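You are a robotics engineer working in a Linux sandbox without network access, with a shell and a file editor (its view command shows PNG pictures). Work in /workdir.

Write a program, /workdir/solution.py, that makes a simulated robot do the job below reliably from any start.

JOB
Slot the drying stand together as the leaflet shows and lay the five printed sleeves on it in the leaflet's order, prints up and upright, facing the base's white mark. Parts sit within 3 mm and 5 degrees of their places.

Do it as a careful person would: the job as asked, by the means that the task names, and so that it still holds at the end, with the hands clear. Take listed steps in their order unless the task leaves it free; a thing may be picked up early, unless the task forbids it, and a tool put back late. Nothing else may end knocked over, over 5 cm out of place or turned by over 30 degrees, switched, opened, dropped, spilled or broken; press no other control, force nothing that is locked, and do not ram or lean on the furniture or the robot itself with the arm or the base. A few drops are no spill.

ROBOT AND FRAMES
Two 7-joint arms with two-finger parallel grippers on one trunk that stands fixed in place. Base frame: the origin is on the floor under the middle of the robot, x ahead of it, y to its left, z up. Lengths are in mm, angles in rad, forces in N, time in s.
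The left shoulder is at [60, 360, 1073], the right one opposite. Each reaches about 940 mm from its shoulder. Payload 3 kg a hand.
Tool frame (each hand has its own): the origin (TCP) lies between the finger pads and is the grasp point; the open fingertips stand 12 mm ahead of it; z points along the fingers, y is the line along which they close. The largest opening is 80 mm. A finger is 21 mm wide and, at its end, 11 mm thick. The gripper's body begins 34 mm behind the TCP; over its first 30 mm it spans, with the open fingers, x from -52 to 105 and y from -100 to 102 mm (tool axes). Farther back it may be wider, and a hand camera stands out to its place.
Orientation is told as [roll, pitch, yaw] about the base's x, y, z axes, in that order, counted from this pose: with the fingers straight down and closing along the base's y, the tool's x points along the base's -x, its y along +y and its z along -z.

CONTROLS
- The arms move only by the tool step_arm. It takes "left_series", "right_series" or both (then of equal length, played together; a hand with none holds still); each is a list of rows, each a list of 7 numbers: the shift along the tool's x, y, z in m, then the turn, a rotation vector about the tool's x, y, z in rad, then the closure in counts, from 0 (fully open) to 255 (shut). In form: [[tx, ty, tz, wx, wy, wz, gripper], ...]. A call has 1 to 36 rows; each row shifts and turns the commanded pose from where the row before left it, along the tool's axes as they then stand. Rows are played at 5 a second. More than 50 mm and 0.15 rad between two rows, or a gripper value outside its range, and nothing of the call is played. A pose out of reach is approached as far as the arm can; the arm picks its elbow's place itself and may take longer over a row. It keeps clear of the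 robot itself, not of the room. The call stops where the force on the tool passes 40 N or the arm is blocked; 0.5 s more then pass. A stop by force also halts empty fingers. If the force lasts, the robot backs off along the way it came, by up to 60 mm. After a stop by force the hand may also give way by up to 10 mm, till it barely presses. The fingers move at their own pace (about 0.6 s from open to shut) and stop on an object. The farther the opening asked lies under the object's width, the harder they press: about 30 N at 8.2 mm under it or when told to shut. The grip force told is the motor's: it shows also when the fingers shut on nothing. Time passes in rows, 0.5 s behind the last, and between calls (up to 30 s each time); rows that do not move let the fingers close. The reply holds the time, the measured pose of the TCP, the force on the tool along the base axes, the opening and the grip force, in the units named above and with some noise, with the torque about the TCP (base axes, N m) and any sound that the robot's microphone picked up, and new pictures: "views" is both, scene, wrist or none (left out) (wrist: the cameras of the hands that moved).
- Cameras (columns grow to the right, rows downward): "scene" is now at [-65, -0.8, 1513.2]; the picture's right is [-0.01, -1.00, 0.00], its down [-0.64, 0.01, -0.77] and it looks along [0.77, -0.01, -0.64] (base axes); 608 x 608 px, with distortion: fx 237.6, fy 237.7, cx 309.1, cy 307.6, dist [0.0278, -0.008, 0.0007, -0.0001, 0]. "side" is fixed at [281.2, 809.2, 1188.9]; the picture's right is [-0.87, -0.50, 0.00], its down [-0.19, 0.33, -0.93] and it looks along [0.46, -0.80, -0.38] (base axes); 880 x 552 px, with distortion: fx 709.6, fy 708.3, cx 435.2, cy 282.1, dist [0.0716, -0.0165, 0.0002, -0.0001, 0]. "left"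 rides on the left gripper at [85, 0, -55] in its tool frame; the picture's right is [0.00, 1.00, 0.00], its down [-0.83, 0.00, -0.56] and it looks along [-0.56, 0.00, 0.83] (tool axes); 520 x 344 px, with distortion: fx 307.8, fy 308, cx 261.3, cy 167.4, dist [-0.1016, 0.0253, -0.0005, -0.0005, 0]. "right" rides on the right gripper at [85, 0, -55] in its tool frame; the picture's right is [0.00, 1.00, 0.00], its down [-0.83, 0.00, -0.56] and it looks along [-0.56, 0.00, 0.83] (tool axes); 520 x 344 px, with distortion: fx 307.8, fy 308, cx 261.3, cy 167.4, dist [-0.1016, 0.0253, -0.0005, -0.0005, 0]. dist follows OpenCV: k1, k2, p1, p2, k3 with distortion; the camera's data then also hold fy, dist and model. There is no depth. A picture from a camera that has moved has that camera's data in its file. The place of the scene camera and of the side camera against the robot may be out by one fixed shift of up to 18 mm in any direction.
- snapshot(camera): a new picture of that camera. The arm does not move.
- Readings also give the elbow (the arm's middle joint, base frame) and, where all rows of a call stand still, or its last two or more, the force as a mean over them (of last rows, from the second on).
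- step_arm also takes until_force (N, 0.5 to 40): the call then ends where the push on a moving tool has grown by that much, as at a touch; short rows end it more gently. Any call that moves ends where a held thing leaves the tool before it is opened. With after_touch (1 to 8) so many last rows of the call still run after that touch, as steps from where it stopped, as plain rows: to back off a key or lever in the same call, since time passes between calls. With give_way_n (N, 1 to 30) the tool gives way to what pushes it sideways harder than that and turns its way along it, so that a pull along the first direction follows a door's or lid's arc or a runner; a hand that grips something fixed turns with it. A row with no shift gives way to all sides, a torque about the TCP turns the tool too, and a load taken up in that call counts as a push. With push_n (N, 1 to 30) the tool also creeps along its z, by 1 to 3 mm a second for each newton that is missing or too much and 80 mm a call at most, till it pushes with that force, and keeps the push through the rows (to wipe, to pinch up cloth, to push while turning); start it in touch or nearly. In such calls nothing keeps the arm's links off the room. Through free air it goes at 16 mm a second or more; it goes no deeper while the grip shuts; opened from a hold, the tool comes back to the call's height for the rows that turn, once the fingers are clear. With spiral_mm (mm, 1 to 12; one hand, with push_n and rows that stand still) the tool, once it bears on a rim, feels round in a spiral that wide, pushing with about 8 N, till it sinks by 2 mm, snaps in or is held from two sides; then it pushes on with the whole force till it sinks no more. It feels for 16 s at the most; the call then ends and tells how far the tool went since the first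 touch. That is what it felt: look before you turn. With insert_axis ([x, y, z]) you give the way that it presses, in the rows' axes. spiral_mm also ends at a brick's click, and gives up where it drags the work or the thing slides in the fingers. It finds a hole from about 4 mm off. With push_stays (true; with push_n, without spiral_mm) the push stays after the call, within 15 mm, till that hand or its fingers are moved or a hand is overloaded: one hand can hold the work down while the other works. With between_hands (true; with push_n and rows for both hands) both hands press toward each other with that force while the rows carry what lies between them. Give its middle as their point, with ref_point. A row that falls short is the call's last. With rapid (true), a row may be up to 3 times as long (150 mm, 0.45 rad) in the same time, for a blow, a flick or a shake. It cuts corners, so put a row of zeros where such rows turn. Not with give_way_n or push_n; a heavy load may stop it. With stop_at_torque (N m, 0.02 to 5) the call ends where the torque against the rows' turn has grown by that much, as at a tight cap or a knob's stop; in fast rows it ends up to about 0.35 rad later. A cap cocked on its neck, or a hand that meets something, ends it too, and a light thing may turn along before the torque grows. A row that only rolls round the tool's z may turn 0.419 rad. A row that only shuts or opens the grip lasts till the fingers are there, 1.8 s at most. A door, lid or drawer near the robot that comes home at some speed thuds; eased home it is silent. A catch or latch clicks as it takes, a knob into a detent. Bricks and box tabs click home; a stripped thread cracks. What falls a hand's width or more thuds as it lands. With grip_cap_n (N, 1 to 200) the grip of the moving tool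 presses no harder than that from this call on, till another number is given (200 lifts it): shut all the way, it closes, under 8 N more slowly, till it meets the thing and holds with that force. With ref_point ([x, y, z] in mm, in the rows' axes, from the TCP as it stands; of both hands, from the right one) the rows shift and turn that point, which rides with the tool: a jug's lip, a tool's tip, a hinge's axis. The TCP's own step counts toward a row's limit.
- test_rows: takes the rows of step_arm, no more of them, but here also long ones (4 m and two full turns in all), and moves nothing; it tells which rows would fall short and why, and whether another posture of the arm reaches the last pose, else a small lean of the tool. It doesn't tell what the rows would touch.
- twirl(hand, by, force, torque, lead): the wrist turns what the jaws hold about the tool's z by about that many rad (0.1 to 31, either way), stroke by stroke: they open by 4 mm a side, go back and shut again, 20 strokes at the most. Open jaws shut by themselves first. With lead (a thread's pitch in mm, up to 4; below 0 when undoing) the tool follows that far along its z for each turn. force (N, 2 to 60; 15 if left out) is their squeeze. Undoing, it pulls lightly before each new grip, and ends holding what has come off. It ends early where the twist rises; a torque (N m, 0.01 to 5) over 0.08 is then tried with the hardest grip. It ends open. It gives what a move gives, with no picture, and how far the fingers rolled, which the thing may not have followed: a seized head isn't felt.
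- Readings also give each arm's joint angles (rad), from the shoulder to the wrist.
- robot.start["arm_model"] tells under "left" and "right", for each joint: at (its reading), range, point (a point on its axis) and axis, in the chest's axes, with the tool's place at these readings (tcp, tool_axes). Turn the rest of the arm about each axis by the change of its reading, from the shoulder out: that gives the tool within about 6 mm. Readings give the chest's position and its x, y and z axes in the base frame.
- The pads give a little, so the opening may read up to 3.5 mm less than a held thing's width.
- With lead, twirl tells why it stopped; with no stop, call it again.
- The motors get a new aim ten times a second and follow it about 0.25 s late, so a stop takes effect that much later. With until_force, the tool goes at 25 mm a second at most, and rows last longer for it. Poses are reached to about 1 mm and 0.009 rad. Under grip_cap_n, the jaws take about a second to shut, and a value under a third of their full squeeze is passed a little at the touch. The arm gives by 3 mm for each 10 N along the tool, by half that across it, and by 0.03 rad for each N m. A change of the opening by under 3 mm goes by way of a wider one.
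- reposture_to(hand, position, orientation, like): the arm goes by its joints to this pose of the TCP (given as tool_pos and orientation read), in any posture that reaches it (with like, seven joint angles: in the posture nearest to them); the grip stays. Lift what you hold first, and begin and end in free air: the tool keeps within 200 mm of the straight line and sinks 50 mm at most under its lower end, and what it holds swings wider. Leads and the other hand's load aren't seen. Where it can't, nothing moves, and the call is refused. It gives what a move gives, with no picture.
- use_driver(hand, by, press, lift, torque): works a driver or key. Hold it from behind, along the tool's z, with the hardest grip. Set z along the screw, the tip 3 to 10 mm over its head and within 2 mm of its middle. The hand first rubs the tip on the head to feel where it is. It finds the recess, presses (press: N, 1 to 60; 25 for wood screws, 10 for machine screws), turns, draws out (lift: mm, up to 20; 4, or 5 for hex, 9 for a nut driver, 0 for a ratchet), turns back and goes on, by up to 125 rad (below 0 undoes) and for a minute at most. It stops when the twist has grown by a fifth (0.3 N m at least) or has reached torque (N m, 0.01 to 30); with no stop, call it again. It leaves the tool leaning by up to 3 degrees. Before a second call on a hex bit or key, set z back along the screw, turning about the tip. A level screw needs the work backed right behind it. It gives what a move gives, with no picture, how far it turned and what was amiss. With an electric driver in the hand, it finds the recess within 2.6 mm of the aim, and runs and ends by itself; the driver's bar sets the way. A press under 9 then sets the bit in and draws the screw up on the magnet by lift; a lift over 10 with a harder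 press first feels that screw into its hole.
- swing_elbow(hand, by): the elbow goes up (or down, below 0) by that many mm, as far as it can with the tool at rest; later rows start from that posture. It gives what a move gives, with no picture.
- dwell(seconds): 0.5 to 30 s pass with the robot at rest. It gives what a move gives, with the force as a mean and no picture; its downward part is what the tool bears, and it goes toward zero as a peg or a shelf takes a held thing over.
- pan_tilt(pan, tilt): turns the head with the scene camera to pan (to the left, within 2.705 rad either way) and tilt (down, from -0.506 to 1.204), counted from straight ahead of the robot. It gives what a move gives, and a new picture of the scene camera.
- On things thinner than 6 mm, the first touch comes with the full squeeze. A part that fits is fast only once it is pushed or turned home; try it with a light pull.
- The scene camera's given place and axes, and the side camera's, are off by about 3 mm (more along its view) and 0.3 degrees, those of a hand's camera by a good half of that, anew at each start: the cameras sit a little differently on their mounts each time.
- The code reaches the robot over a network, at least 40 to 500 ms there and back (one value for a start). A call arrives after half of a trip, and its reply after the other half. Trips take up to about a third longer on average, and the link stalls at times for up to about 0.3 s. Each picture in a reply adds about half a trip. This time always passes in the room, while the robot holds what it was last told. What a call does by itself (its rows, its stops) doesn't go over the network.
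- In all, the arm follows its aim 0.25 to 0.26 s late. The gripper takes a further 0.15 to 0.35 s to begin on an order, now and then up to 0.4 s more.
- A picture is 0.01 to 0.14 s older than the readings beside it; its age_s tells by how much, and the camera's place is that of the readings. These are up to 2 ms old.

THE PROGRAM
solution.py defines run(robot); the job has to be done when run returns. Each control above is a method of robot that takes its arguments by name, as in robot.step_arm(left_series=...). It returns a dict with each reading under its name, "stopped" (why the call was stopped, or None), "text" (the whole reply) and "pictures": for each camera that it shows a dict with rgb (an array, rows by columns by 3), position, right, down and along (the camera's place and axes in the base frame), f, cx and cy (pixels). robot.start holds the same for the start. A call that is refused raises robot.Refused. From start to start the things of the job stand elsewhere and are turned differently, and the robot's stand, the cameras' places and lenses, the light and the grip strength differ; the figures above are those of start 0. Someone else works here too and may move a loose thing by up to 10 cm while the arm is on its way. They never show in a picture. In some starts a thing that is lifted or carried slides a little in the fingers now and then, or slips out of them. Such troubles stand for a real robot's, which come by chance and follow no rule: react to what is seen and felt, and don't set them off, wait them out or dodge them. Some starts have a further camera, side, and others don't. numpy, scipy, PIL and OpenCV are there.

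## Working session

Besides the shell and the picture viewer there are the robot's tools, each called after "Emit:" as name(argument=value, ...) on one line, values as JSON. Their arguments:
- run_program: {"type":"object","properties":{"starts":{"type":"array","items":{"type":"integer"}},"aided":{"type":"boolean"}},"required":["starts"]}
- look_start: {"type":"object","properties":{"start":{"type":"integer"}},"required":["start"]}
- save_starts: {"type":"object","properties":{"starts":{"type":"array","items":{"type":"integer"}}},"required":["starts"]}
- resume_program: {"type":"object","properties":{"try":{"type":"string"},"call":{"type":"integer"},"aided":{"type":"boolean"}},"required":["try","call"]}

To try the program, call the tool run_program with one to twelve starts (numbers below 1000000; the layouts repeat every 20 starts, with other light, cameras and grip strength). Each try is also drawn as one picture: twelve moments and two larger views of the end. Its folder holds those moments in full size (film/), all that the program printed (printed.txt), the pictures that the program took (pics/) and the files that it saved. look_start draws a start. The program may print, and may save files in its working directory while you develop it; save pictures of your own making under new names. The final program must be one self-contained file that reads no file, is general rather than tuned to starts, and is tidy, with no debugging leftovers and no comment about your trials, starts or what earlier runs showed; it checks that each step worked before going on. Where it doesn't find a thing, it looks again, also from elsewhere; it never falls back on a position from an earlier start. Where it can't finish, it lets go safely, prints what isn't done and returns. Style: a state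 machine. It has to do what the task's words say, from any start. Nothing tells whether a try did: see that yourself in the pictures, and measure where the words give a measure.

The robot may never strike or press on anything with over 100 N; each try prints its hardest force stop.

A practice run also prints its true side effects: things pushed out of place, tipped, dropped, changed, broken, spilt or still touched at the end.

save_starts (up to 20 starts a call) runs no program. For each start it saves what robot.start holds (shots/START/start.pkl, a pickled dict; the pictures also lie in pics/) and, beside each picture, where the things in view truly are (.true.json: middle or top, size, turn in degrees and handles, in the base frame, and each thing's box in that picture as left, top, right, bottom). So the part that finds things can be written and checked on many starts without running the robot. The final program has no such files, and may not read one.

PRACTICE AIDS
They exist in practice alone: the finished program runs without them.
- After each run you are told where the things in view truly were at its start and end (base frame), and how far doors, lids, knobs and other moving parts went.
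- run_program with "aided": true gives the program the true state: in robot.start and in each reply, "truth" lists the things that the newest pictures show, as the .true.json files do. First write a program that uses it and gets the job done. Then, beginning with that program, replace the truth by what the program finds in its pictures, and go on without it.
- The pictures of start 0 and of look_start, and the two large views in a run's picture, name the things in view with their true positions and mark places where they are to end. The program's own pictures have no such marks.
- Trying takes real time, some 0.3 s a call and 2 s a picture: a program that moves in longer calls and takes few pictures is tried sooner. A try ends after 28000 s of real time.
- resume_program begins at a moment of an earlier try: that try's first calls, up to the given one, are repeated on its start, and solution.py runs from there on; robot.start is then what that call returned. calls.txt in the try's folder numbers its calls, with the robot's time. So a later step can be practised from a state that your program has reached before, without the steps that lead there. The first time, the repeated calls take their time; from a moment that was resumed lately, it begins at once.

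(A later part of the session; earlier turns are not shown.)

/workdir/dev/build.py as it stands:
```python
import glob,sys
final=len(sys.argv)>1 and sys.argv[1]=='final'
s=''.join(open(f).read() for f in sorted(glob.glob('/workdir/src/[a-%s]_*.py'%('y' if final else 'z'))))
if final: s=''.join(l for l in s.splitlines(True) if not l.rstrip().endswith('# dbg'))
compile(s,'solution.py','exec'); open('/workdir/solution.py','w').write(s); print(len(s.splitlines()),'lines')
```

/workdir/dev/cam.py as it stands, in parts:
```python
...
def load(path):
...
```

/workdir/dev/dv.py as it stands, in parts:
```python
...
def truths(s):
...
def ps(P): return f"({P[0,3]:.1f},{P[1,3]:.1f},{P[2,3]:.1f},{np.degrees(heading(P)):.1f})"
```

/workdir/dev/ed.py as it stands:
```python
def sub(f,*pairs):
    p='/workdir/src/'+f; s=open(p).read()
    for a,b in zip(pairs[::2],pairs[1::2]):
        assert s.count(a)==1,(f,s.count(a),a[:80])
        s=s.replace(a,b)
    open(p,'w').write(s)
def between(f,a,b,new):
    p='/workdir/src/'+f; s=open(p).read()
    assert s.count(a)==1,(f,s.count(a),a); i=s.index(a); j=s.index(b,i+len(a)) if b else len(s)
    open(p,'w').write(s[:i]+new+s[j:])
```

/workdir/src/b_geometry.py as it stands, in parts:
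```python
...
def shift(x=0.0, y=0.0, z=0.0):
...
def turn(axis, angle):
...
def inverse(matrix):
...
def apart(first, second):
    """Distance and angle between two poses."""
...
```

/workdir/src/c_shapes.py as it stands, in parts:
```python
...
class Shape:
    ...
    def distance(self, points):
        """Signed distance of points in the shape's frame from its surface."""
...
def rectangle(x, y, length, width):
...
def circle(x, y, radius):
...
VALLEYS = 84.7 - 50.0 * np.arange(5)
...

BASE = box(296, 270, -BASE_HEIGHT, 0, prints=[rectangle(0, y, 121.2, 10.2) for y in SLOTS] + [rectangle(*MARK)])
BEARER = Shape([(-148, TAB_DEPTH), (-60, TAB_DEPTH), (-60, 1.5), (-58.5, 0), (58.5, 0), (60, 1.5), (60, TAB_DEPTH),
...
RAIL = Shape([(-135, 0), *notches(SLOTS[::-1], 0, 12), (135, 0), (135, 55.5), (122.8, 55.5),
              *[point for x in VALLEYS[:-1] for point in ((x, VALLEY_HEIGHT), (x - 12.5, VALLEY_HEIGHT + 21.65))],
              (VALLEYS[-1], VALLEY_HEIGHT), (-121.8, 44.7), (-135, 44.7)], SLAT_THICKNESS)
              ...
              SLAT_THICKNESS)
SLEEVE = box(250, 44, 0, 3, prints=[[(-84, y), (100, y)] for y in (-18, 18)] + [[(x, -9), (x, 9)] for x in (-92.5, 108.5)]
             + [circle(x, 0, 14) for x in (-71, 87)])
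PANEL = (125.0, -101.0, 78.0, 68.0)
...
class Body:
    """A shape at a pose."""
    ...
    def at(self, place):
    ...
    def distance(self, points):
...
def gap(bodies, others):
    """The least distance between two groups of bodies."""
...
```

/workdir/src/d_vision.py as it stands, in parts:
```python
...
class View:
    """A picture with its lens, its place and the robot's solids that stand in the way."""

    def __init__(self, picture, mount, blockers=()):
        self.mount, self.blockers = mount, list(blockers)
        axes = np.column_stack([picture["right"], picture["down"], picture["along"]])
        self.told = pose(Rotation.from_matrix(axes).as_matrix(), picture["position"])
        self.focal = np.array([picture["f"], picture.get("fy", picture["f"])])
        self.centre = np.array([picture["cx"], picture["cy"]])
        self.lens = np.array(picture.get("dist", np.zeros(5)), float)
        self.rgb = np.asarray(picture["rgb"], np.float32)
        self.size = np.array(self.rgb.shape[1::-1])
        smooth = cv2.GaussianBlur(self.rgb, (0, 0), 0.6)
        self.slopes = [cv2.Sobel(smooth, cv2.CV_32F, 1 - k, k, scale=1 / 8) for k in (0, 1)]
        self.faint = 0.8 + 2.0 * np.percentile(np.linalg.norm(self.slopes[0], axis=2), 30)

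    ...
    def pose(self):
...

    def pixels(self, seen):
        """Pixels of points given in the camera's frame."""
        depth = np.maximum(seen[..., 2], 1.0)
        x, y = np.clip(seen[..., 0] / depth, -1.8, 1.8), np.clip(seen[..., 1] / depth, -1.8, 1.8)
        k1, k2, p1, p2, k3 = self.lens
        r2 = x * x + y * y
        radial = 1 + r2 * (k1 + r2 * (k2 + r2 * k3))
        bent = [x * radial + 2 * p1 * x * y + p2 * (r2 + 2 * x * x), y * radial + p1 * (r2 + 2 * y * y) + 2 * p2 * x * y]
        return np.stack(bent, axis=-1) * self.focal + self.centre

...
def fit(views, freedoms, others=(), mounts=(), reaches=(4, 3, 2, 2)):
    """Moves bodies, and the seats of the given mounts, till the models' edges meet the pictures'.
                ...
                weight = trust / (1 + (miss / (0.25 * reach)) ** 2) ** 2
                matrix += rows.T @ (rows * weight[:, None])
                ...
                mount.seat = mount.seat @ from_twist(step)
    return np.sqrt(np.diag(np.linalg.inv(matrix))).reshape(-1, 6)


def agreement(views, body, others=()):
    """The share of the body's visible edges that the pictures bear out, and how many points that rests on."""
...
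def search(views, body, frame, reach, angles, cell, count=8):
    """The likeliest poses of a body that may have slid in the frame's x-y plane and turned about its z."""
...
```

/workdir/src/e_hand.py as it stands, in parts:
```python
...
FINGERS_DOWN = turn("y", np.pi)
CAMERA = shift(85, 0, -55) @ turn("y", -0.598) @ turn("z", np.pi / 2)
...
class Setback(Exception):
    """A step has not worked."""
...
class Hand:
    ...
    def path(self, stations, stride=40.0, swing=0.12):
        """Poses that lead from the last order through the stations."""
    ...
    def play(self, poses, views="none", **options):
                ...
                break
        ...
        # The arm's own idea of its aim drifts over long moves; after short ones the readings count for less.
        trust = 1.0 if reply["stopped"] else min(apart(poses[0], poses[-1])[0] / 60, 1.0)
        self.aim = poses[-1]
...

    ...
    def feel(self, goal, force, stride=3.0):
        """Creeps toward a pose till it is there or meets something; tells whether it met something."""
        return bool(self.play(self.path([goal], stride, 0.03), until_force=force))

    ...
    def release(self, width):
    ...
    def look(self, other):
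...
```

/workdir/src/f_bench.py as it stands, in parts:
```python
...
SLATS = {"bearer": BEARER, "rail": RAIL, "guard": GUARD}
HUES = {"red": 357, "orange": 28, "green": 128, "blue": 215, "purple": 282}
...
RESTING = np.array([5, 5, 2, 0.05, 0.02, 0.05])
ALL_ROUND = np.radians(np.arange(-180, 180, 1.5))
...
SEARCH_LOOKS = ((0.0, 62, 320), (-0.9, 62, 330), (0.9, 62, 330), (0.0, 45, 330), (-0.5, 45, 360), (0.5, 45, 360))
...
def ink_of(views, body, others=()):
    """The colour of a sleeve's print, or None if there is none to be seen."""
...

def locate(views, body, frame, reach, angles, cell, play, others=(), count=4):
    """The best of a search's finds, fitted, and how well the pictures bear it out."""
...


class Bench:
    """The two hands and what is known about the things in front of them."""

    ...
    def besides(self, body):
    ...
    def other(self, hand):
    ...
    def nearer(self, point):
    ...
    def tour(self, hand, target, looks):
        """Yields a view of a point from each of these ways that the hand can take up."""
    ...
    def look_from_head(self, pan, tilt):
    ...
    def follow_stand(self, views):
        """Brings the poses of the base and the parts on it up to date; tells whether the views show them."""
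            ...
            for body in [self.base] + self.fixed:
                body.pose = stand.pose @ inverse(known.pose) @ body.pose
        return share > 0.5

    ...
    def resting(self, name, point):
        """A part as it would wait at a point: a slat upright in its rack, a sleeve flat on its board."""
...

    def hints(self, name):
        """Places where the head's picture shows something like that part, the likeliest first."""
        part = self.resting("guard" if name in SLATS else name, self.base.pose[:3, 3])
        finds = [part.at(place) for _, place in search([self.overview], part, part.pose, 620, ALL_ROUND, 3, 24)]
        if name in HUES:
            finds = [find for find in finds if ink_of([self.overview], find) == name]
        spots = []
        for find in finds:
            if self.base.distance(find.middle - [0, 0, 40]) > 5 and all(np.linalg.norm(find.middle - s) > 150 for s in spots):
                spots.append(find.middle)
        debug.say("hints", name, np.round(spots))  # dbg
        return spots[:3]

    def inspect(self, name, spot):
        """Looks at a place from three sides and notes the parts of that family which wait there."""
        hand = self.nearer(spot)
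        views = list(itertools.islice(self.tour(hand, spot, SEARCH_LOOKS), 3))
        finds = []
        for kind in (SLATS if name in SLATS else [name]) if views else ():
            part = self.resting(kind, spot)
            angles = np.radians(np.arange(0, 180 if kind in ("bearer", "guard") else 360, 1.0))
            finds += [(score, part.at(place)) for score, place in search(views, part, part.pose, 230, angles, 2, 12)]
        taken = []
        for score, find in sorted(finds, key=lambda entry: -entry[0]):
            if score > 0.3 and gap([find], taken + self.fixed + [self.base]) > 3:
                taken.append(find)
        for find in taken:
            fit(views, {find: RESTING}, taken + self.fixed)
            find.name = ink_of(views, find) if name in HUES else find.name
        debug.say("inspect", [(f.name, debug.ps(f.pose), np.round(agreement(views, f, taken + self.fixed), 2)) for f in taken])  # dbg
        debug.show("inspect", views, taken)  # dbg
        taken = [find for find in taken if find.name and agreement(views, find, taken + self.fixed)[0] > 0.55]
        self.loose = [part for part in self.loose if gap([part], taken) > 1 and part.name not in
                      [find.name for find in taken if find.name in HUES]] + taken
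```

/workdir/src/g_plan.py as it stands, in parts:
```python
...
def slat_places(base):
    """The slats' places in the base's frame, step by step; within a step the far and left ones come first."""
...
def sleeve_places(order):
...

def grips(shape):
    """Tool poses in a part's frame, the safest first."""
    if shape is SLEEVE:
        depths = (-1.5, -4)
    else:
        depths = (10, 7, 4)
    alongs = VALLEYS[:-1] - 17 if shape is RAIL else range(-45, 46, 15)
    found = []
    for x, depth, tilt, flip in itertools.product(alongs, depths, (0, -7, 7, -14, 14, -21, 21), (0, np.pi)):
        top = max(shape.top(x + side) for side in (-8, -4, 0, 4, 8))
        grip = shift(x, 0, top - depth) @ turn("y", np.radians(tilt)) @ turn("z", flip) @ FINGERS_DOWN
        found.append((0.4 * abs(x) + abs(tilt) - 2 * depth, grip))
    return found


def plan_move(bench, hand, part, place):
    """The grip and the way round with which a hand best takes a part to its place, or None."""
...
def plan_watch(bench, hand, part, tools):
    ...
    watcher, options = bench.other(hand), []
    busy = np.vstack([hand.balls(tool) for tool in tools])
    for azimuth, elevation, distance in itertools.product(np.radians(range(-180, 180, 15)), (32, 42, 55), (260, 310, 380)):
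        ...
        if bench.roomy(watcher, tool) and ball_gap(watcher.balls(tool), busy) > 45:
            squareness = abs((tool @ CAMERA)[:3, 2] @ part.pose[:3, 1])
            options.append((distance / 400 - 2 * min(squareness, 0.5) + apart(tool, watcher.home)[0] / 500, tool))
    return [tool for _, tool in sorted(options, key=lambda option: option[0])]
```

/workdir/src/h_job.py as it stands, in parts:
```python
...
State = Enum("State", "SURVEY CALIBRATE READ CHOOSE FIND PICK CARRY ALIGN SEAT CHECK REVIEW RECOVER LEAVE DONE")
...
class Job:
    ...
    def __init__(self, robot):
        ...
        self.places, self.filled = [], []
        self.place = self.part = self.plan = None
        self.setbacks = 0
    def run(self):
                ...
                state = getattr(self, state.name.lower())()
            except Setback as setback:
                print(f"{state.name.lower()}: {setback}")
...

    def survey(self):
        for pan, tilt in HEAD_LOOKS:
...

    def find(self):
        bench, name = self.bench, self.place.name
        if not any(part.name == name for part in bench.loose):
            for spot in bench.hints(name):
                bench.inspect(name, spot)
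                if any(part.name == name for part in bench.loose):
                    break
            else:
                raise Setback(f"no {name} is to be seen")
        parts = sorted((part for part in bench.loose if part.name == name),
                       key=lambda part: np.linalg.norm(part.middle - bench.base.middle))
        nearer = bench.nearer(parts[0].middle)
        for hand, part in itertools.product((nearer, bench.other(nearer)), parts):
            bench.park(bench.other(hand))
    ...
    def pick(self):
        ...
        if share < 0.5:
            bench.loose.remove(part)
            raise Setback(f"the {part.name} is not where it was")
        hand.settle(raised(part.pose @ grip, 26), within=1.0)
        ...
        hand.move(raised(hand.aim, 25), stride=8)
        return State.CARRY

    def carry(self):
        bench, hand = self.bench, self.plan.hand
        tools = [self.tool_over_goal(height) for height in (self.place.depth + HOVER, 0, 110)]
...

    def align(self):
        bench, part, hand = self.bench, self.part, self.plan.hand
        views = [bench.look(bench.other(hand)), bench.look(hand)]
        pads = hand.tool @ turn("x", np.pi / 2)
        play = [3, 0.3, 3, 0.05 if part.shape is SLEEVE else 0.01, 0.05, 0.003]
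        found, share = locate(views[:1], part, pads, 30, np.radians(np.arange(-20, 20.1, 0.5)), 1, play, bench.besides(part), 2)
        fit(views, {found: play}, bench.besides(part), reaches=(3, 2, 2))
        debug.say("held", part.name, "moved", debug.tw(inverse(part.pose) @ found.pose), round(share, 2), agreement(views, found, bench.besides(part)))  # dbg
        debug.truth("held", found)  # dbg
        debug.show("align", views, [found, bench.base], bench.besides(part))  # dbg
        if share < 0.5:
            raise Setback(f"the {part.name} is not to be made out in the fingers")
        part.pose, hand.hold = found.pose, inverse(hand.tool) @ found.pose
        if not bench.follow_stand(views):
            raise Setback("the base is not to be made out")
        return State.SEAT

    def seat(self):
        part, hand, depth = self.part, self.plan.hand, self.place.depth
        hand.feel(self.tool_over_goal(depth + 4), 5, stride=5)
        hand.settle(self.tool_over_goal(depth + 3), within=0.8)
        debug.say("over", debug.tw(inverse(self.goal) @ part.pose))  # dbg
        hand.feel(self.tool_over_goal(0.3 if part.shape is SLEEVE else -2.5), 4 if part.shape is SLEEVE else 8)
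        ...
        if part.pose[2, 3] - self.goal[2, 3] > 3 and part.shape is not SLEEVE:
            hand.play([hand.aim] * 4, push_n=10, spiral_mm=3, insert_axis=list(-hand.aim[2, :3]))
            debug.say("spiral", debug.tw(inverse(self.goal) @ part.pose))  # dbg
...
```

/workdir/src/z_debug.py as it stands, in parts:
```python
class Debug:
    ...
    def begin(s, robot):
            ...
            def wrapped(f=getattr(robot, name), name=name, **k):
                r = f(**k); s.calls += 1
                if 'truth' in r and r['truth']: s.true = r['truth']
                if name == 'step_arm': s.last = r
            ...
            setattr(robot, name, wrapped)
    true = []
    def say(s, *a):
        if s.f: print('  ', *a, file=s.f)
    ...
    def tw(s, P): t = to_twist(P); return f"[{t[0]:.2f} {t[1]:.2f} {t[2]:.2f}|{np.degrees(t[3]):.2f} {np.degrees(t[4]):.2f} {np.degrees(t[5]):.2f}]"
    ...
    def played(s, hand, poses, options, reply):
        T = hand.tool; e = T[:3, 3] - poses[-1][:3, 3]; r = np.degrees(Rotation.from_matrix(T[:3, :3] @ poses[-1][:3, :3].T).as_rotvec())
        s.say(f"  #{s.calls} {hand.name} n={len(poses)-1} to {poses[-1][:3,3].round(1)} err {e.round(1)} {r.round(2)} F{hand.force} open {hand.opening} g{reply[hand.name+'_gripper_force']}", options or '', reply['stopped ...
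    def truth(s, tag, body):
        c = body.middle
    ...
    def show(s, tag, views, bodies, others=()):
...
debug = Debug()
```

View /workdir/dev/m.png

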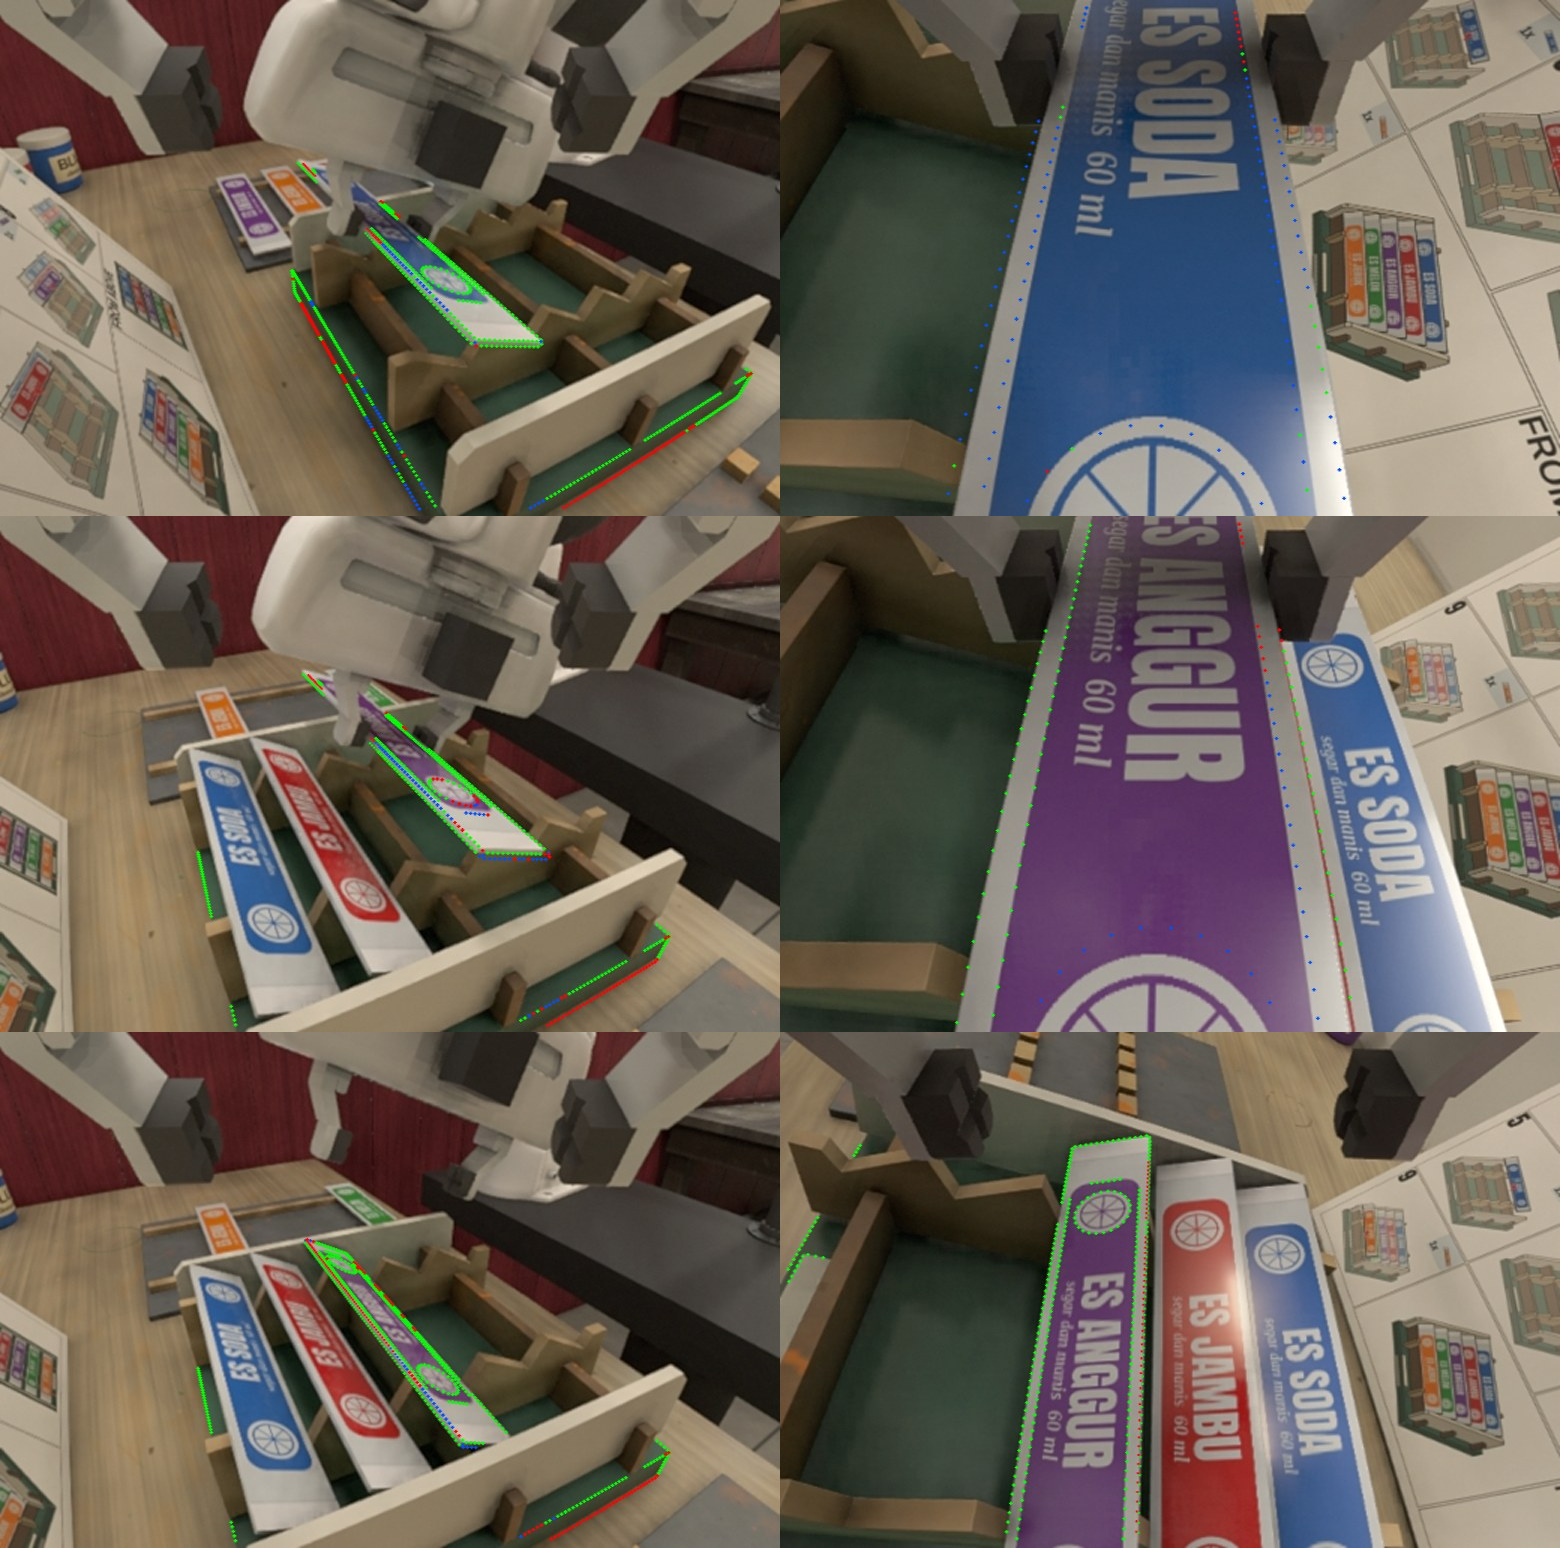

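```bash
cd /workdir && for r in 009_start14 010_start14 010_start2; do echo == $r; grep -B1 -A0 -E '^   (down|spiral) ' runs/$r/log.txt | grep -v '^--' | cut -c1-330 | sed 's/until_force/uf/' ; done | head -70
```

```text
== 009_start14
== 010_start14
     #55 left n=6 to [616.6  -6.5 790.8] err [ 0.5 -0.7  3.2] [0.04 0.12 0.01] F[ 0.8 -0.4 -0.3] open 8.2 g25.3 {'uf': 8} stopped in row 6 (left hand): the force on the tool changed by as much as was asked; the commanded pose now lies on the row's line, as far along as the tool got 
   down [-0.65 -0.50 0.69|0.12 -0.03 0.01]
     #80 left n=6 to [516.6  -0.8 790.8] err [-0.6  0.3 14. ] [0.1  0.14 0.19] F[-0.4 -0.6 -0.2] open 8.5 g24.9 {'uf': 8} stopped in row 3 (left hand): the force on the tool changed by as much as was asked; the commanded pose now lies on the row's line, as far along as the tool got 
   down [0.31 0.68 11.54|0.15 -0.09 0.19]
     #81 left n=3 to [516.   -0.5 804.8] err [  0.5  -1.2 -11.5] [-0.04 -0.8  -0.52] F[0.6 0.7 0.4] open 8.5 g25.3 {'push_n': 10, 'spiral_mm': 3, 'insert_axis': [1.2329695975957524e-16, 0.01399954267114851, 0.999902001600656]} stopped in row 3 (left hand): it sank and bears again, or is held from two sides; the commanded pose is
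   spiral [-0.86 -0.41 0.04|-0.65 -0.09 -0.32]
     #105 left n=6 to [416.6   5.  789.5] err [0.3 0.3 3. ] [-0.03 -0.03  0.02] F[-0.4  0.   1.6] open 8.4 g25.4 {'uf': 8} stopped in row 6 (left hand): the force on the tool changed by as much as was asked; the commanded pose now lies on the row's line, as far along as the tool got 
   down [-0.25 0.29 0.45|0.03 -0.03 0.02]
     #128 left n=12 to [537.9  68.5 816.1] err [-0.7 -0.9  3.4] [ 0.05 -0.26 -0.03] F[0.2 1.2 0.5] open 8.6 g25.1 {'uf': 8} stopped in row 12 (left hand): the force on the tool changed by as much as was asked; the commanded pose now lies on the row's line, as far along as the tool got 
   down [-0.50 -0.88 0.84|0.06 -0.26 -0.03]
     #154 left n=12 to [531.5 -72.3 815.6] err [-0.6 -0.7  3. ] [ 0.17 -0.14 -0.1 ] F[-0.4 -0.1  1. ] open 8.8 g25.0 {'uf': 8} stopped in row 12 (left hand): the force on the tool changed by as much as was asked; the commanded pose now lies on the row's line, as far along as the tool got 
   down [-0.49 -0.56 0.45|0.17 -0.13 -0.10]
     #179 left n=12 to [524.8 131.3 818.1] err [-0.2 -0.6  2.8] [ 0.27 -0.13 -0.27] F[-0.4  1.1 -0.3] open 9.0 g25.3 {'uf': 8} stopped in row 12 (left hand): the force on the tool changed by as much as was asked; the commanded pose now lies on the row's line, as far along as the tool got 
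   down [-0.12 -0.34 0.34|0.28 -0.12 -0.27]
     #203 left n=12 to [ 510.5 -133.5  818.8] err [-0.1 -0.2 17. ] [-0.01 -0.46 -0.12] F[ 0.1 -0.3 -0.8] open 9.0 g25.0 {'uf': 8} stopped in row 9 (left hand): the force on the tool changed by as much as was asked; the commanded pose now lies on the row's line, as far along as the tool got 
   down [0.23 -0.15 14.48|0.01 -0.46 -0.12]
     #204 left n=3 to [ 510.4 -133.7  835.8] err [ -2.8   0.1 -15.1] [-0.48  0.55 -1.26] F[-0.6  1.3  7.6] open 9.0 g24.3 {'push_n': 10, 'spiral_mm': 3, 'insert_axis': [0.0019999986666670564, 0.004999969166737707, 0.9999855000517083]}  t: 468.0
   spiral [-3.01 -0.61 -0.60|-0.50 0.06 -1.38]
     #227 right n=12 to [ 506.9 -134.   818.4] err [ 0.1  0.4 16.5] [-0.16 -0.06 -0.16] F[-0.5  0.1 -0.7] open 8.8 g25.3 {'uf': 8} stopped in row 9 (right hand): the force on the tool changed by as much as was asked; the commanded pose now lies on the row's line, as far along as the tool got 
   down [0.18 0.24 14.03|-0.16 -0.07 -0.16]
     #228 right n=3 to [ 507.  -133.6  834.9] err [ -0.6  -2.3 -14.3] [0.88 0.29 0.33] F[-0.7  1.7  0. ] open 8.8 g24.7 {'push_n': 10, 'spiral_mm': 3, 'insert_axis': [-0.01099977816800863, 0.005999601005903011, 0.999921501753025]} stopped in row 3 (right hand): it sank and bears again, or is held from two sides; the commanded po
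   spiral [-0.55 -1.40 -0.27|0.70 0.27 0.17]
     #257 right n=9 to [616.3  -9.8 827.5] err [ 0.3 -0.3  0. ] [ 0.01 -0.36 -0.02] F[ 0.   0.5 -0.7] open 43.2 g14.7 {'uf': 4}  
   down [0.27 0.45 0.18|0.36 0.02 -0.03]
     #280 right n=9 to [567.2  -4.8 827.6] err [ 0.5  0.4 -0.3] [-0.15 -0.08 -0.06] F[-1.6  0.1  1.4] open 43.4 g15.2 {'uf': 4}  
   down [-0.38 0.43 -0.14|0.09 -0.15 -0.01]
     #303 right n=9 to [515.6  -5.5 827. ] err [-0.   0.9  0.2] [-0.01  0.18  0.16] F[-0.2  0.1 -1.1] open 43.5 g15.4 {'uf': 4}  
   down [-0.92 0.06 0.46|-0.17 0.04 0.16]
== 010_start2
     #55 left n=6 to [603.  104.6 790.2] err [ 0.4 -0.6  3. ] [ 0.11  0.3  -0.01] F[-1.7  0.2  4.7] open 8.3 g30.2 {'uf': 8}  
   down [-0.52 -0.16 0.46|0.30 -0.11 -0.01]
     #77 left n=6 to [502.7 105.2 797.1] err [ 0.8 -0.   2.7] [ 0.04  0.24 -0.05] F[-1.9  0.9  3.6] open 8.3 g30.2 {'uf': 8}  
   down [-0.01 -0.61 0.21|0.24 -0.04 -0.05]
```

View /workdir/dev/leaf.png

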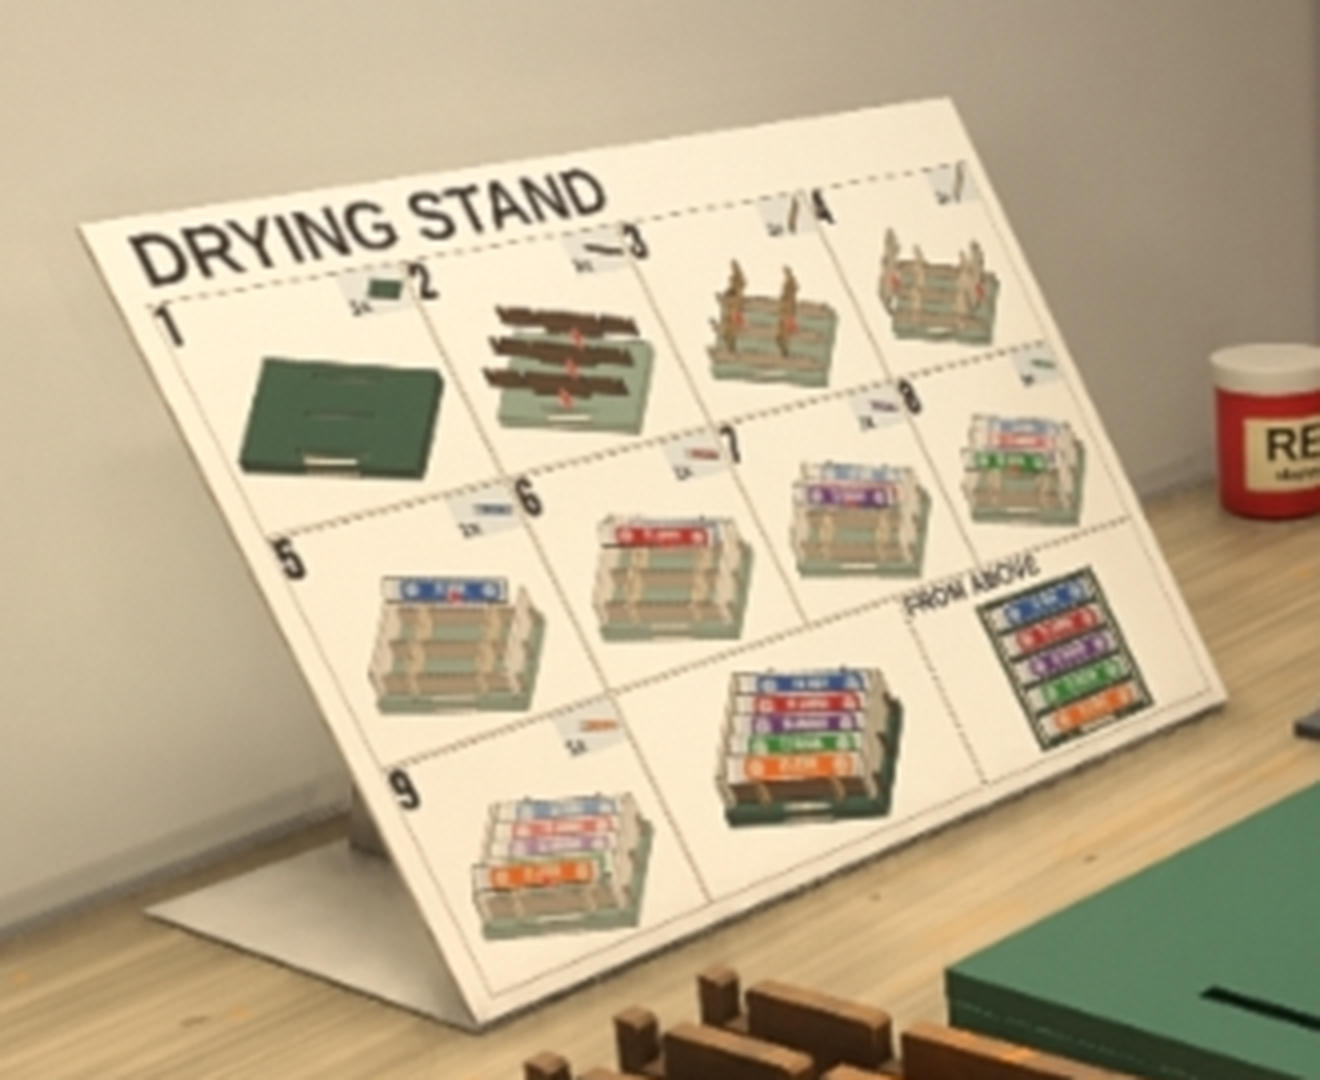

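```bash
cd /workdir && cat > dev/feas.py <<'EOF'
import sys; sys.path.insert(0,'dev')
from dv import *
class Fake:
    def __init__(s,st): s.start=pickle.load(open(f'/workdir/shots/{st}/start.pkl','rb'))
    def test_rows(s,**k): return {'text':'every row is in reach'}
debug.say=lambda *a:None
def world(s):
    T=truths(s); b=Bench(Fake(s))
    for t in T:
        n=t['name']; P=shift(*t['centre'][:2])@turn('z',np.radians(t.get('yaw') or 0))
        if n=='stand base': b.base.pose=shift(z=767)@P
        for k in SLATS:
            if k in n: b.loose.append(Body(k,SLATS[k],shift(z=747.8)@P))
        if 'printed' in n: b.loose.append(Body(n.split()[0],SLEEVE,shift(z=758)@P))
    return b,T
if __name__=='__main__':
  for s in map(int,sys.argv[1:]):
    b,T=world(s); out=[]
    for place in slat_places(b.base.pose)+sleeve_places('blue red purple green orange'.split()):
        parts=sorted((p for p in b.loose if p.name==place.name),key=lambda p:np.linalg.norm(p.middle-b.base.middle))
        if not parts: out.append('?'); continue
        near=b.nearer(parts[0].middle); plan=None
        for hand,part in itertools.product((near,b.other(near)),parts):
            plan=plan_move(b,hand,part,place)
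            if plan: break
        if plan:
            g=plan.grip; out.append(f"{hand.name[0]}{g[0,3]:.0f}/{np.degrees(np.arcsin(g[0,2])):.0f}")
        else: out.append('XX'); part=parts[0]
        b.loose.remove(part); part.pose=b.base.pose@(plan.goal if plan else place.poses[0]); b.fixed.append(part)
    print(s,ps(b.base.pose),' '.join(out),flush=True)
EOF
(python3 dev/feas.py 0 1 2 3 4 5 6 7 8 9 > /tmp/f1 &  python3 dev/feas.py 10 11 12 13 14 15 16 17 18 19 > /tmp/f2; wait); cat /tmp/f1 /tmp/f2; python3 -c "
import sys; sys.path.insert(0,'dev')
from dv import *
for s in (0,4,6,18):
    print(s,[(t['name'][:9],t['centre'][:2],t.get('yaw')) for t in truths(s) if 'board' in t['name'] or 'printed' in t['name'] or 'leaf' in t['name']])
"
```

```text
0 (730.0,-9.0,767.0,-4.0) l0/0 l0/0 l0/14 XX l18/-0 XX l0/0 r0/-0 r0/-0 XX r0/-0 r0/-0
1 (459.0,39.0,767.0,-91.0) l0/0 l0/0 l0/0 l18/0 l18/0 l0/0 l0/0 r0/-0 r0/-0 r0/-0 r-45/14 r0/-0
2 (503.0,105.0,767.0,-90.0) l0/0 l0/0 l0/0 l18/0 l18/0 l0/0 l0/0 r0/-0 r0/-0 r0/-0 r0/-0 r0/-0
3 (598.0,-50.0,767.0,-91.0) l0/0 l0/0 l0/0 l18/0 l18/0 l0/0 l0/0 r0/-0 r0/-0 r0/-0 r0/-0 r0/-0
4 (671.0,104.0,767.0,-88.0) l0/0 l0/0 l0/0 l18/0 l18/0 l0/0 l0/0 r0/-0 r0/-0 r0/-0 r0/-0 r0/-0
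5 (486.0,113.0,767.0,-90.0) l0/0 l0/0 l0/0 l18/0 l18/0 l0/0 l0/0 r0/-0 r0/-0 r0/-0 r0/14 r0/-0
6 (687.0,-1.0,767.0,-92.0) l-45/7 l0/0 l0/0 l18/0 l18/0 l0/0 l0/7 r0/-0 r0/-0 r0/-0 r0/-0 r0/-0
7 (589.0,-63.0,767.0,-91.0) l0/0 l0/0 l0/0 l18/0 l18/0 l0/0 l0/0 r0/-0 r0/-0 r0/-0 r0/-0 r0/-0
8 (564.0,-60.0,767.0,-93.0) l0/0 l0/0 l0/0 l18/0 l18/0 l0/0 l0/0 r0/-0 r0/-0 r0/-0 r0/-0 r0/-0
9 (497.0,-46.0,767.0,-86.0) l0/0 l0/0 l0/0 l18/0 l18/0 l0/0 l0/0 r0/-0 r0/-0 r0/-0 r0/-0 r0/-0
10 (594.0,147.0,767.0,-92.0) l0/0 l0/0 l0/0 l18/0 l18/0 l0/0 l0/0 r0/-0 r0/-0 r0/-0 r0/-0 r0/-0
11 (565.0,96.0,767.0,-86.0) l0/0 l0/0 l0/0 l18/0 l18/0 l0/0 l0/0 r0/-0 r0/-0 r0/-0 r0/-0 r0/-0
12 (591.0,154.0,767.0,-90.0) l0/0 l0/0 l0/0 l18/0 l18/0 l0/0 l0/0 r0/-0 r0/-0 r0/-0 r0/-0 r0/-0
13 (556.0,-6.0,767.0,-86.0) l0/0 l0/0 l0/0 l18/0 l18/0 l0/0 l0/0 r0/-0 r0/-0 r0/-0 r0/-0 r0/-0
14 (517.0,-2.0,767.0,-93.0) l0/0 l0/0 l0/0 l18/0 l18/0 l0/0 l0/0 r0/-0 r0/-0 r0/-0 r-15/21 r0/-0
15 (480.0,60.0,767.0,-88.0) l0/0 l0/0 l0/0 l18/0 l18/0 l0/0 l0/0 r0/-0 r0/-0 r0/-0 r0/21 r0/-0
16 (469.0,64.0,767.0,-89.0) l0/0 l0/0 l0/0 l18/0 l18/0 l0/0 l0/0 r0/-0 r0/-0 r0/-0 r0/21 r0/-0
17 (528.0,101.0,767.0,-91.0) l0/0 l0/0 l0/0 l18/0 l18/0 l0/0 l0/0 r0/-0 r0/-0 r0/-0 r0/-0 r0/-0
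18 (574.0,60.0,767.0,88.0) l0/0 l0/0 l0/0 l18/-0 l18/-0 l0/0 l0/0 r0/0 r0/0 r0/0 r0/0 r0/14
19 (496.0,104.0,767.0,-91.0) l0/0 l0/0 l0/0 l18/0 l18/0 l0/0 l0/0 r0/-0 r0/-0 r0/-0 r0/-0 r0/-0
0 [('orange pr', [842.0, -330.0], -93.0), ('green pri', [639.0, -318.0], -93.0), ('purple pr', [910.0, -333.0], -93.0), ('red print', [775.0, -326.0], -93.0), ('blue prin', [707.0, -322.0], -93.0), ('sleeve bo', [775.0, -326.0], -93.0), ('slat boar', [762.0, 310.0], -90.0)]
4 [('orange pr', [725.0, -235.0], -90.0), ('green pri', [521.0, -235.0], -90.0), ('purple pr', [793.0, -235.0], -90.0), ('red print', [657.0, -235.0], -90.0), ('blue prin', [589.0, -235.0], -90.0), ('slat boar', [676.0, 405.0], -90.0), ('sleeve bo', [657.0, -235.0], -90.0)]
6 [('orange pr', [722.0, -339.0], -92.0), ('green pri', [518.0, -333.0], -92.0), ('purple pr', [790.0, -341.0], -92.0), ('red print', [654.0, -337.0], -92.0), ('blue prin', [586.0, -335.0], -92.0), ('sleeve bo', [654.0, -337.0], -92.0), ('slat boar', [669.0, 313.0], -87.0)]
18 [('orange pr', [691.0, -281.0], -90.0), ('green pri', [487.0, -282.0], -90.0), ('purple pr', [759.0, -280.0], -90.0), ('red print', [623.0, -281.0], -90.0), ('blue prin', [555.0, -282.0], -90.0), ('sleeve bo', [623.0, -281.0], -90.0), ('slat boar', [612.0, 360.0], -90.0)]
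```

```bash
cd /workdir && cat > /tmp/e1.py <<'EOF'
import sys; sys.path.insert(0,'dev')
from ed import *
sub('c_shapes.py', "rectangle(0, y, 121.2, 10.2)", "rectangle(0, y, 121.0, 10.0)",
    "prints=[[(-84, y), (100, y)] for y in (-18, 18)] + [[(x, -9), (x, 9)] for x in (-92.5, 108.5)]\n             + [circle(x, 0, 14) for x in (-71, 87)])",
    "prints=[[(-84, y), (100, y)] for y in (-17.8, 17.8)]\n             + [[(x, -9), (x, 9)] for x in (-92.2, 108.0)] + [circle(x, 0, 14) for x in (-71, 87)])")
sub('d_vision.py',
'''    def __init__(self, picture, mount, blockers=()):
        self.mount, self.blockers = mount, list(blockers)''',
'''    def __init__(self, picture, mount, blockers=(), shrink=1):
        self.picture, self.mount, self.blockers = picture, mount, list(blockers)''',
'''picture.get("fy", picture["f"])])''', '''picture.get("fy", picture["f"])]) / shrink''',
'''self.centre = np.array([picture["cx"], picture["cy"]])''', '''self.centre = (np.array([picture["cx"], picture["cy"]]) + 0.5) / shrink - 0.5''',
'''self.rgb = np.asarray(picture["rgb"], np.float32)''',
'''self.rgb = cv2.resize(np.float32(picture["rgb"]), None, fx=1 / shrink, fy=1 / shrink, interpolation=cv2.INTER_AREA)''',
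'''    def pixels(self, seen):''',
'''    def close_up(self):
        """The view with coarser pixels, which suit a thing right under the camera."""
        return View(self.picture, self.mount, self.blockers, shrink=3)

    def pixels(self, seen):''',
'''    return np.sqrt(np.diag(np.linalg.inv(matrix))).reshape(-1, 6)
''','')
sub('e_hand.py', 'trust = 1.0 if reply["stopped"] else', 'trust = 1.0 if reply["stopped"] or "push_n" in options else')
between('f_bench.py','def locate(','class Bench', '''def best_fit(views, body, starts, play, others=(), reaches=(4, 3, 2, 2)):
    """The body as fitted from the best of these poses, and how well the pictures bear it out."""
    finds, shares = [body.at(start) for start in starts], []
    for find in finds:
        fit(views, {find: play}, others, reaches=reaches)
        share, points = agreement(views, find, others)
        shares.append(share * points / (points + 10))
    debug.say("best_fit", body.name, [(debug.ps(f.pose), round(s, 2)) for f, s in zip(finds, shares)])  # dbg
    return (finds[np.argmax(shares)], max(shares)) if finds else (body, 0.0)


def locate(views, body, frame, reach, angles, cell, play, others=(), count=4):
    return best_fit(views, body, [place for _, place in search(views, body, frame, reach, angles, cell, count)], play, others)


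''')
sub('f_bench.py', "body.pose = stand.pose @ inverse(known.pose) @ body.pose", "body.pose = stand.pose @ np.linalg.inv(known.pose) @ body.pose")
between('f_bench.py','    def hints(self, name):',None,'''    def hints(self, name):
        """Places where a new picture from the head shows something like that part, the likeliest first."""
        self.look_from_head(0.0, 0.75)
        part = self.resting("guard" if name in SLATS else name, self.base.pose[:3, 3])
        finds = [part.at(place) for _, place in search([self.overview], part, part.pose, 620, ALL_ROUND, 3, 24)]
        middles = [find.middle for find in finds if self.base.distance(find.middle - [0, 0, 40]) > 5
                   and (name in SLATS or ink_of([self.overview], find) == name)]
        spots = []
        for middle in middles:
            if all(np.linalg.norm(middle - spot) > 150 for spot in spots):
                spots.append(middle)
        debug.say("hints", name, np.round(spots).tolist())  # dbg
        return spots[:3]

    def inspect(self, name, spot):
        """Looks at a place from three sides and notes the parts of that family which wait there."""
        views = list(itertools.islice(self.tour(self.nearer(spot), spot, SEARCH_LOOKS), 3))
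        if not views:
            return
        finds = []
        for kind in SLATS if name in SLATS else [name]:
            part = self.resting(kind, spot)
            angles = np.radians(np.arange(0, 180 if kind in ("bearer", "guard") else 360, 1.0))
            finds += [(score, part.at(place)) for score, place in search(views, part, part.pose, 300, angles, 2, 14)]
        taken = []
        for score, find in sorted(finds, key=lambda entry: -entry[0]):
            if score > 0.3 and gap([find], taken + self.fixed + [self.base]) > 3:
                taken.append(find)
        for find in taken:
            fit(views, {find: RESTING}, taken + self.fixed)
            find.name = ink_of(views, find) if name in HUES else find.name
        debug.say("inspect", [(f.name, debug.ps(f.pose), round(agreement(views, f, taken + self.fixed)[0], 2)) for f in taken])  # dbg
        debug.show("inspect", views, taken)  # dbg
        taken = [find for find in taken if find.name and agreement(views, find, taken + self.fixed)[0] > 0.6]
        self.loose = taken + [part for part in self.loose if gap([part], taken) > 1 and not gone(views, part, self.things)
                              and part.name not in [find.name for find in taken if find.name in HUES]]
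''')
sub('f_bench.py', 'class Bench:', '''def gone(views, body, others):
    """Whether the views would show a body and don't."""
    share, points = agreement(views, body, others)
    return points > 60 and share < 0.5


class Bench:''')
between('g_plan.py','def grips(shape):','def plan_move','''def grips(shape):
    """Tool poses in a part's frame, each with how little it is liked."""
    depths, rolls = ((-1.5, -4), (0, -8, 8)) if shape is SLEEVE else ((10, 7, 4), (0,))
    alongs = VALLEYS[:-1] - 17 if shape is RAIL else np.arange(-45, 46, 15) + 8 * (shape is SLEEVE)
    found = []
    for x, depth, tilt, roll, flip in itertools.product(alongs, depths, (0, -7, 7, -14, 14, -21, 21), rolls, (0, np.pi)):
        top = max(shape.top(x + side) for side in (-8, -4, 0, 4, 8))
        lean = turn("x", np.radians(roll)) @ turn("y", np.radians(tilt))
        found.append((0.4 * abs(x) + abs(tilt) + 3 * abs(roll) - 2 * depth,
                      shift(x, 0, top - depth) @ lean @ turn("z", flip) @ FINGERS_DOWN))
    return found


''')
sub('g_plan.py','''            squareness = abs((tool @ CAMERA)[:3, 2] @ part.pose[:3, 1])
            options.append((distance / 400 - 2 * min(squareness, 0.5) + apart(tool, watcher.home)[0] / 500, tool))''',
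'''            squareness = np.minimum(np.abs((tool @ CAMERA)[:3, 2] @ part.pose[:3, :3]), enough).sum()
            options.append((distance / 400 - 3 * squareness + apart(tool, watcher.home)[0] / 500, tool))''',
'''    busy = np.vstack''','''    enough = (0, 0.1, 0.75) if part.shape is SLEEVE else (0, 0.5, 0)
    busy = np.vstack''')
between('h_job.py','    def find(self):','        parts = sorted','''    def find(self):
        bench, name = self.bench, self.place.name
        if self.last_seen is not None:
            bench.inspect(name, self.last_seen)
            self.last_seen = None
        if not any(part.name == name for part in bench.loose):
            for spot in bench.hints(name):
                bench.inspect(name, spot)
                if any(part.name == name for part in bench.loose):
                    break
            else:
                raise Setback(f"no {name} is to be seen")
''')
sub('h_job.py','self.place = self.part = self.plan = None','self.place = self.part = self.plan = self.last_seen = None',
'''            bench.loose.remove(part)
            raise Setback(f"the {part.name} is not where it was")''','''            self.lose_track()
            raise Setback(f"the {part.name} is not where it was")''',
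'''    def survey(self):''','''    def lose_track(self):
        self.bench.loose.remove(self.part)
        self.last_seen = self.part.middle * [1, 1, 0] + [0, 0, self.bench.base.pose[2, 3]]

    def survey(self):''',
'except Setback as setback:','except (Setback, self.bench.robot.Refused) as setback:',
'spiral_mm=3','spiral_mm=2.5',
'''                return State.CARRY
            hand.release(''','''                return State.CARRY
            if hand.load is not None:
                self.lose_track()
            hand.release(''')
between('h_job.py','    def align(self):','    def seat(self):','''    def align(self):
        bench, part, hand = self.bench, self.part, self.plan.hand
        views = [bench.look(bench.other(hand)), bench.look(hand)]
        close = [views[0], views[1].close_up()]
        pads = hand.tool @ turn("x", np.pi / 2)
        finds = search(views[:1], part, pads, 30, np.radians(np.arange(-20, 20.1, 0.5)), 1, 2)
        if part.shape is SLEEVE:
            finds += search(close, part, part.pose, 30, [0], 1, 2)
        play = [3, 0.3, 3, 0.05 if part.shape is SLEEVE else 0.01, 0.05, 0.003]
        found, share = best_fit(close, part, [part.pose] + [place for _, place in finds], play, bench.besides(part))
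        debug.say("held", part.name, "moved", debug.tw(inverse(part.pose) @ found.pose), round(share, 2), [np.round(agreement([v], found, bench.besides(part)), 2).tolist() for v in close])  # dbg
        debug.truth("held", found)  # dbg
        debug.show("align", views, [found, bench.base], bench.besides(part))  # dbg
        if share < 0.5:
            raise Setback(f"the {part.name} is not to be made out in the fingers")
        part.pose, hand.hold = found.pose, inverse(hand.tool) @ found.pose
        before = bench.base.pose
        if not bench.follow_stand(views):
            raise Setback("the base is not to be made out")
        return State.SEAT if apart(before, bench.base.pose)[0] < 8 else State.CARRY

''')
EOF
python3 /tmp/e1.py && python3 dev/build.py && grep -n "def pick" -A3 src/h_job.py | head
```

```text
1232 lines
90:    def pick(self):
91-        bench, part, (hand, grip, _) = self.bench, self.part, self.plan
92-        hand.width = open_width(part.shape)
93-        bench.travel(hand, raised(part.pose @ grip, 60))
```

```bash
cd /workdir && cat > /tmp/e2.py <<'EOF'
import sys; sys.path.insert(0,'dev')
from ed import *
sub('z_debug.py', "if 'truth' in r and r['truth']: s.true = r['truth']", "if 'truth' in r and r['truth']: s.note(r['truth'])",
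"    true = []\n", """    true = []; seen = {}
    def note(s, truth):
        s.true = truth
        for t in truth:
            old = s.seen.setdefault(t['name'], [])
            if old and s.calls > 40 and min(np.linalg.norm(np.array(t['centre']) - c) for c in old) > 2.5: s.say('  NEW', s.calls, t['name'], t['centre'], t.get('yaw'), t.get('tilt'))
            old.append(np.array(t['centre']))
""",
"reply['text'][:330].split('\\n')[0] if 'push_n' in options else '')", "reply['text'][:330].split('\\n')[0] if 'push_n' in options else '', reply.get('sound') or '')")
EOF
python3 /tmp/e2.py && python3 dev/build.py; grep -i -m3 -E "sound|thud|click" -r runs/010_start14/calls.txt runs/010_start14/printed.txt; sed -n 50,60p runs/010_start14/calls.txt | cut -c1-250
```

```text
1238 lines
50 133.0 s step_arm
51 134.4 s step_arm
52 137.5 s step_arm
53 138.7 s step_arm
54 139.9 s step_arm
55 142.4 s step_arm
56 144.5 s step_arm
57 146.1 s step_arm
58 148.1 s step_arm
59 149.4 s step_arm
60 150.9 s step_arm
```

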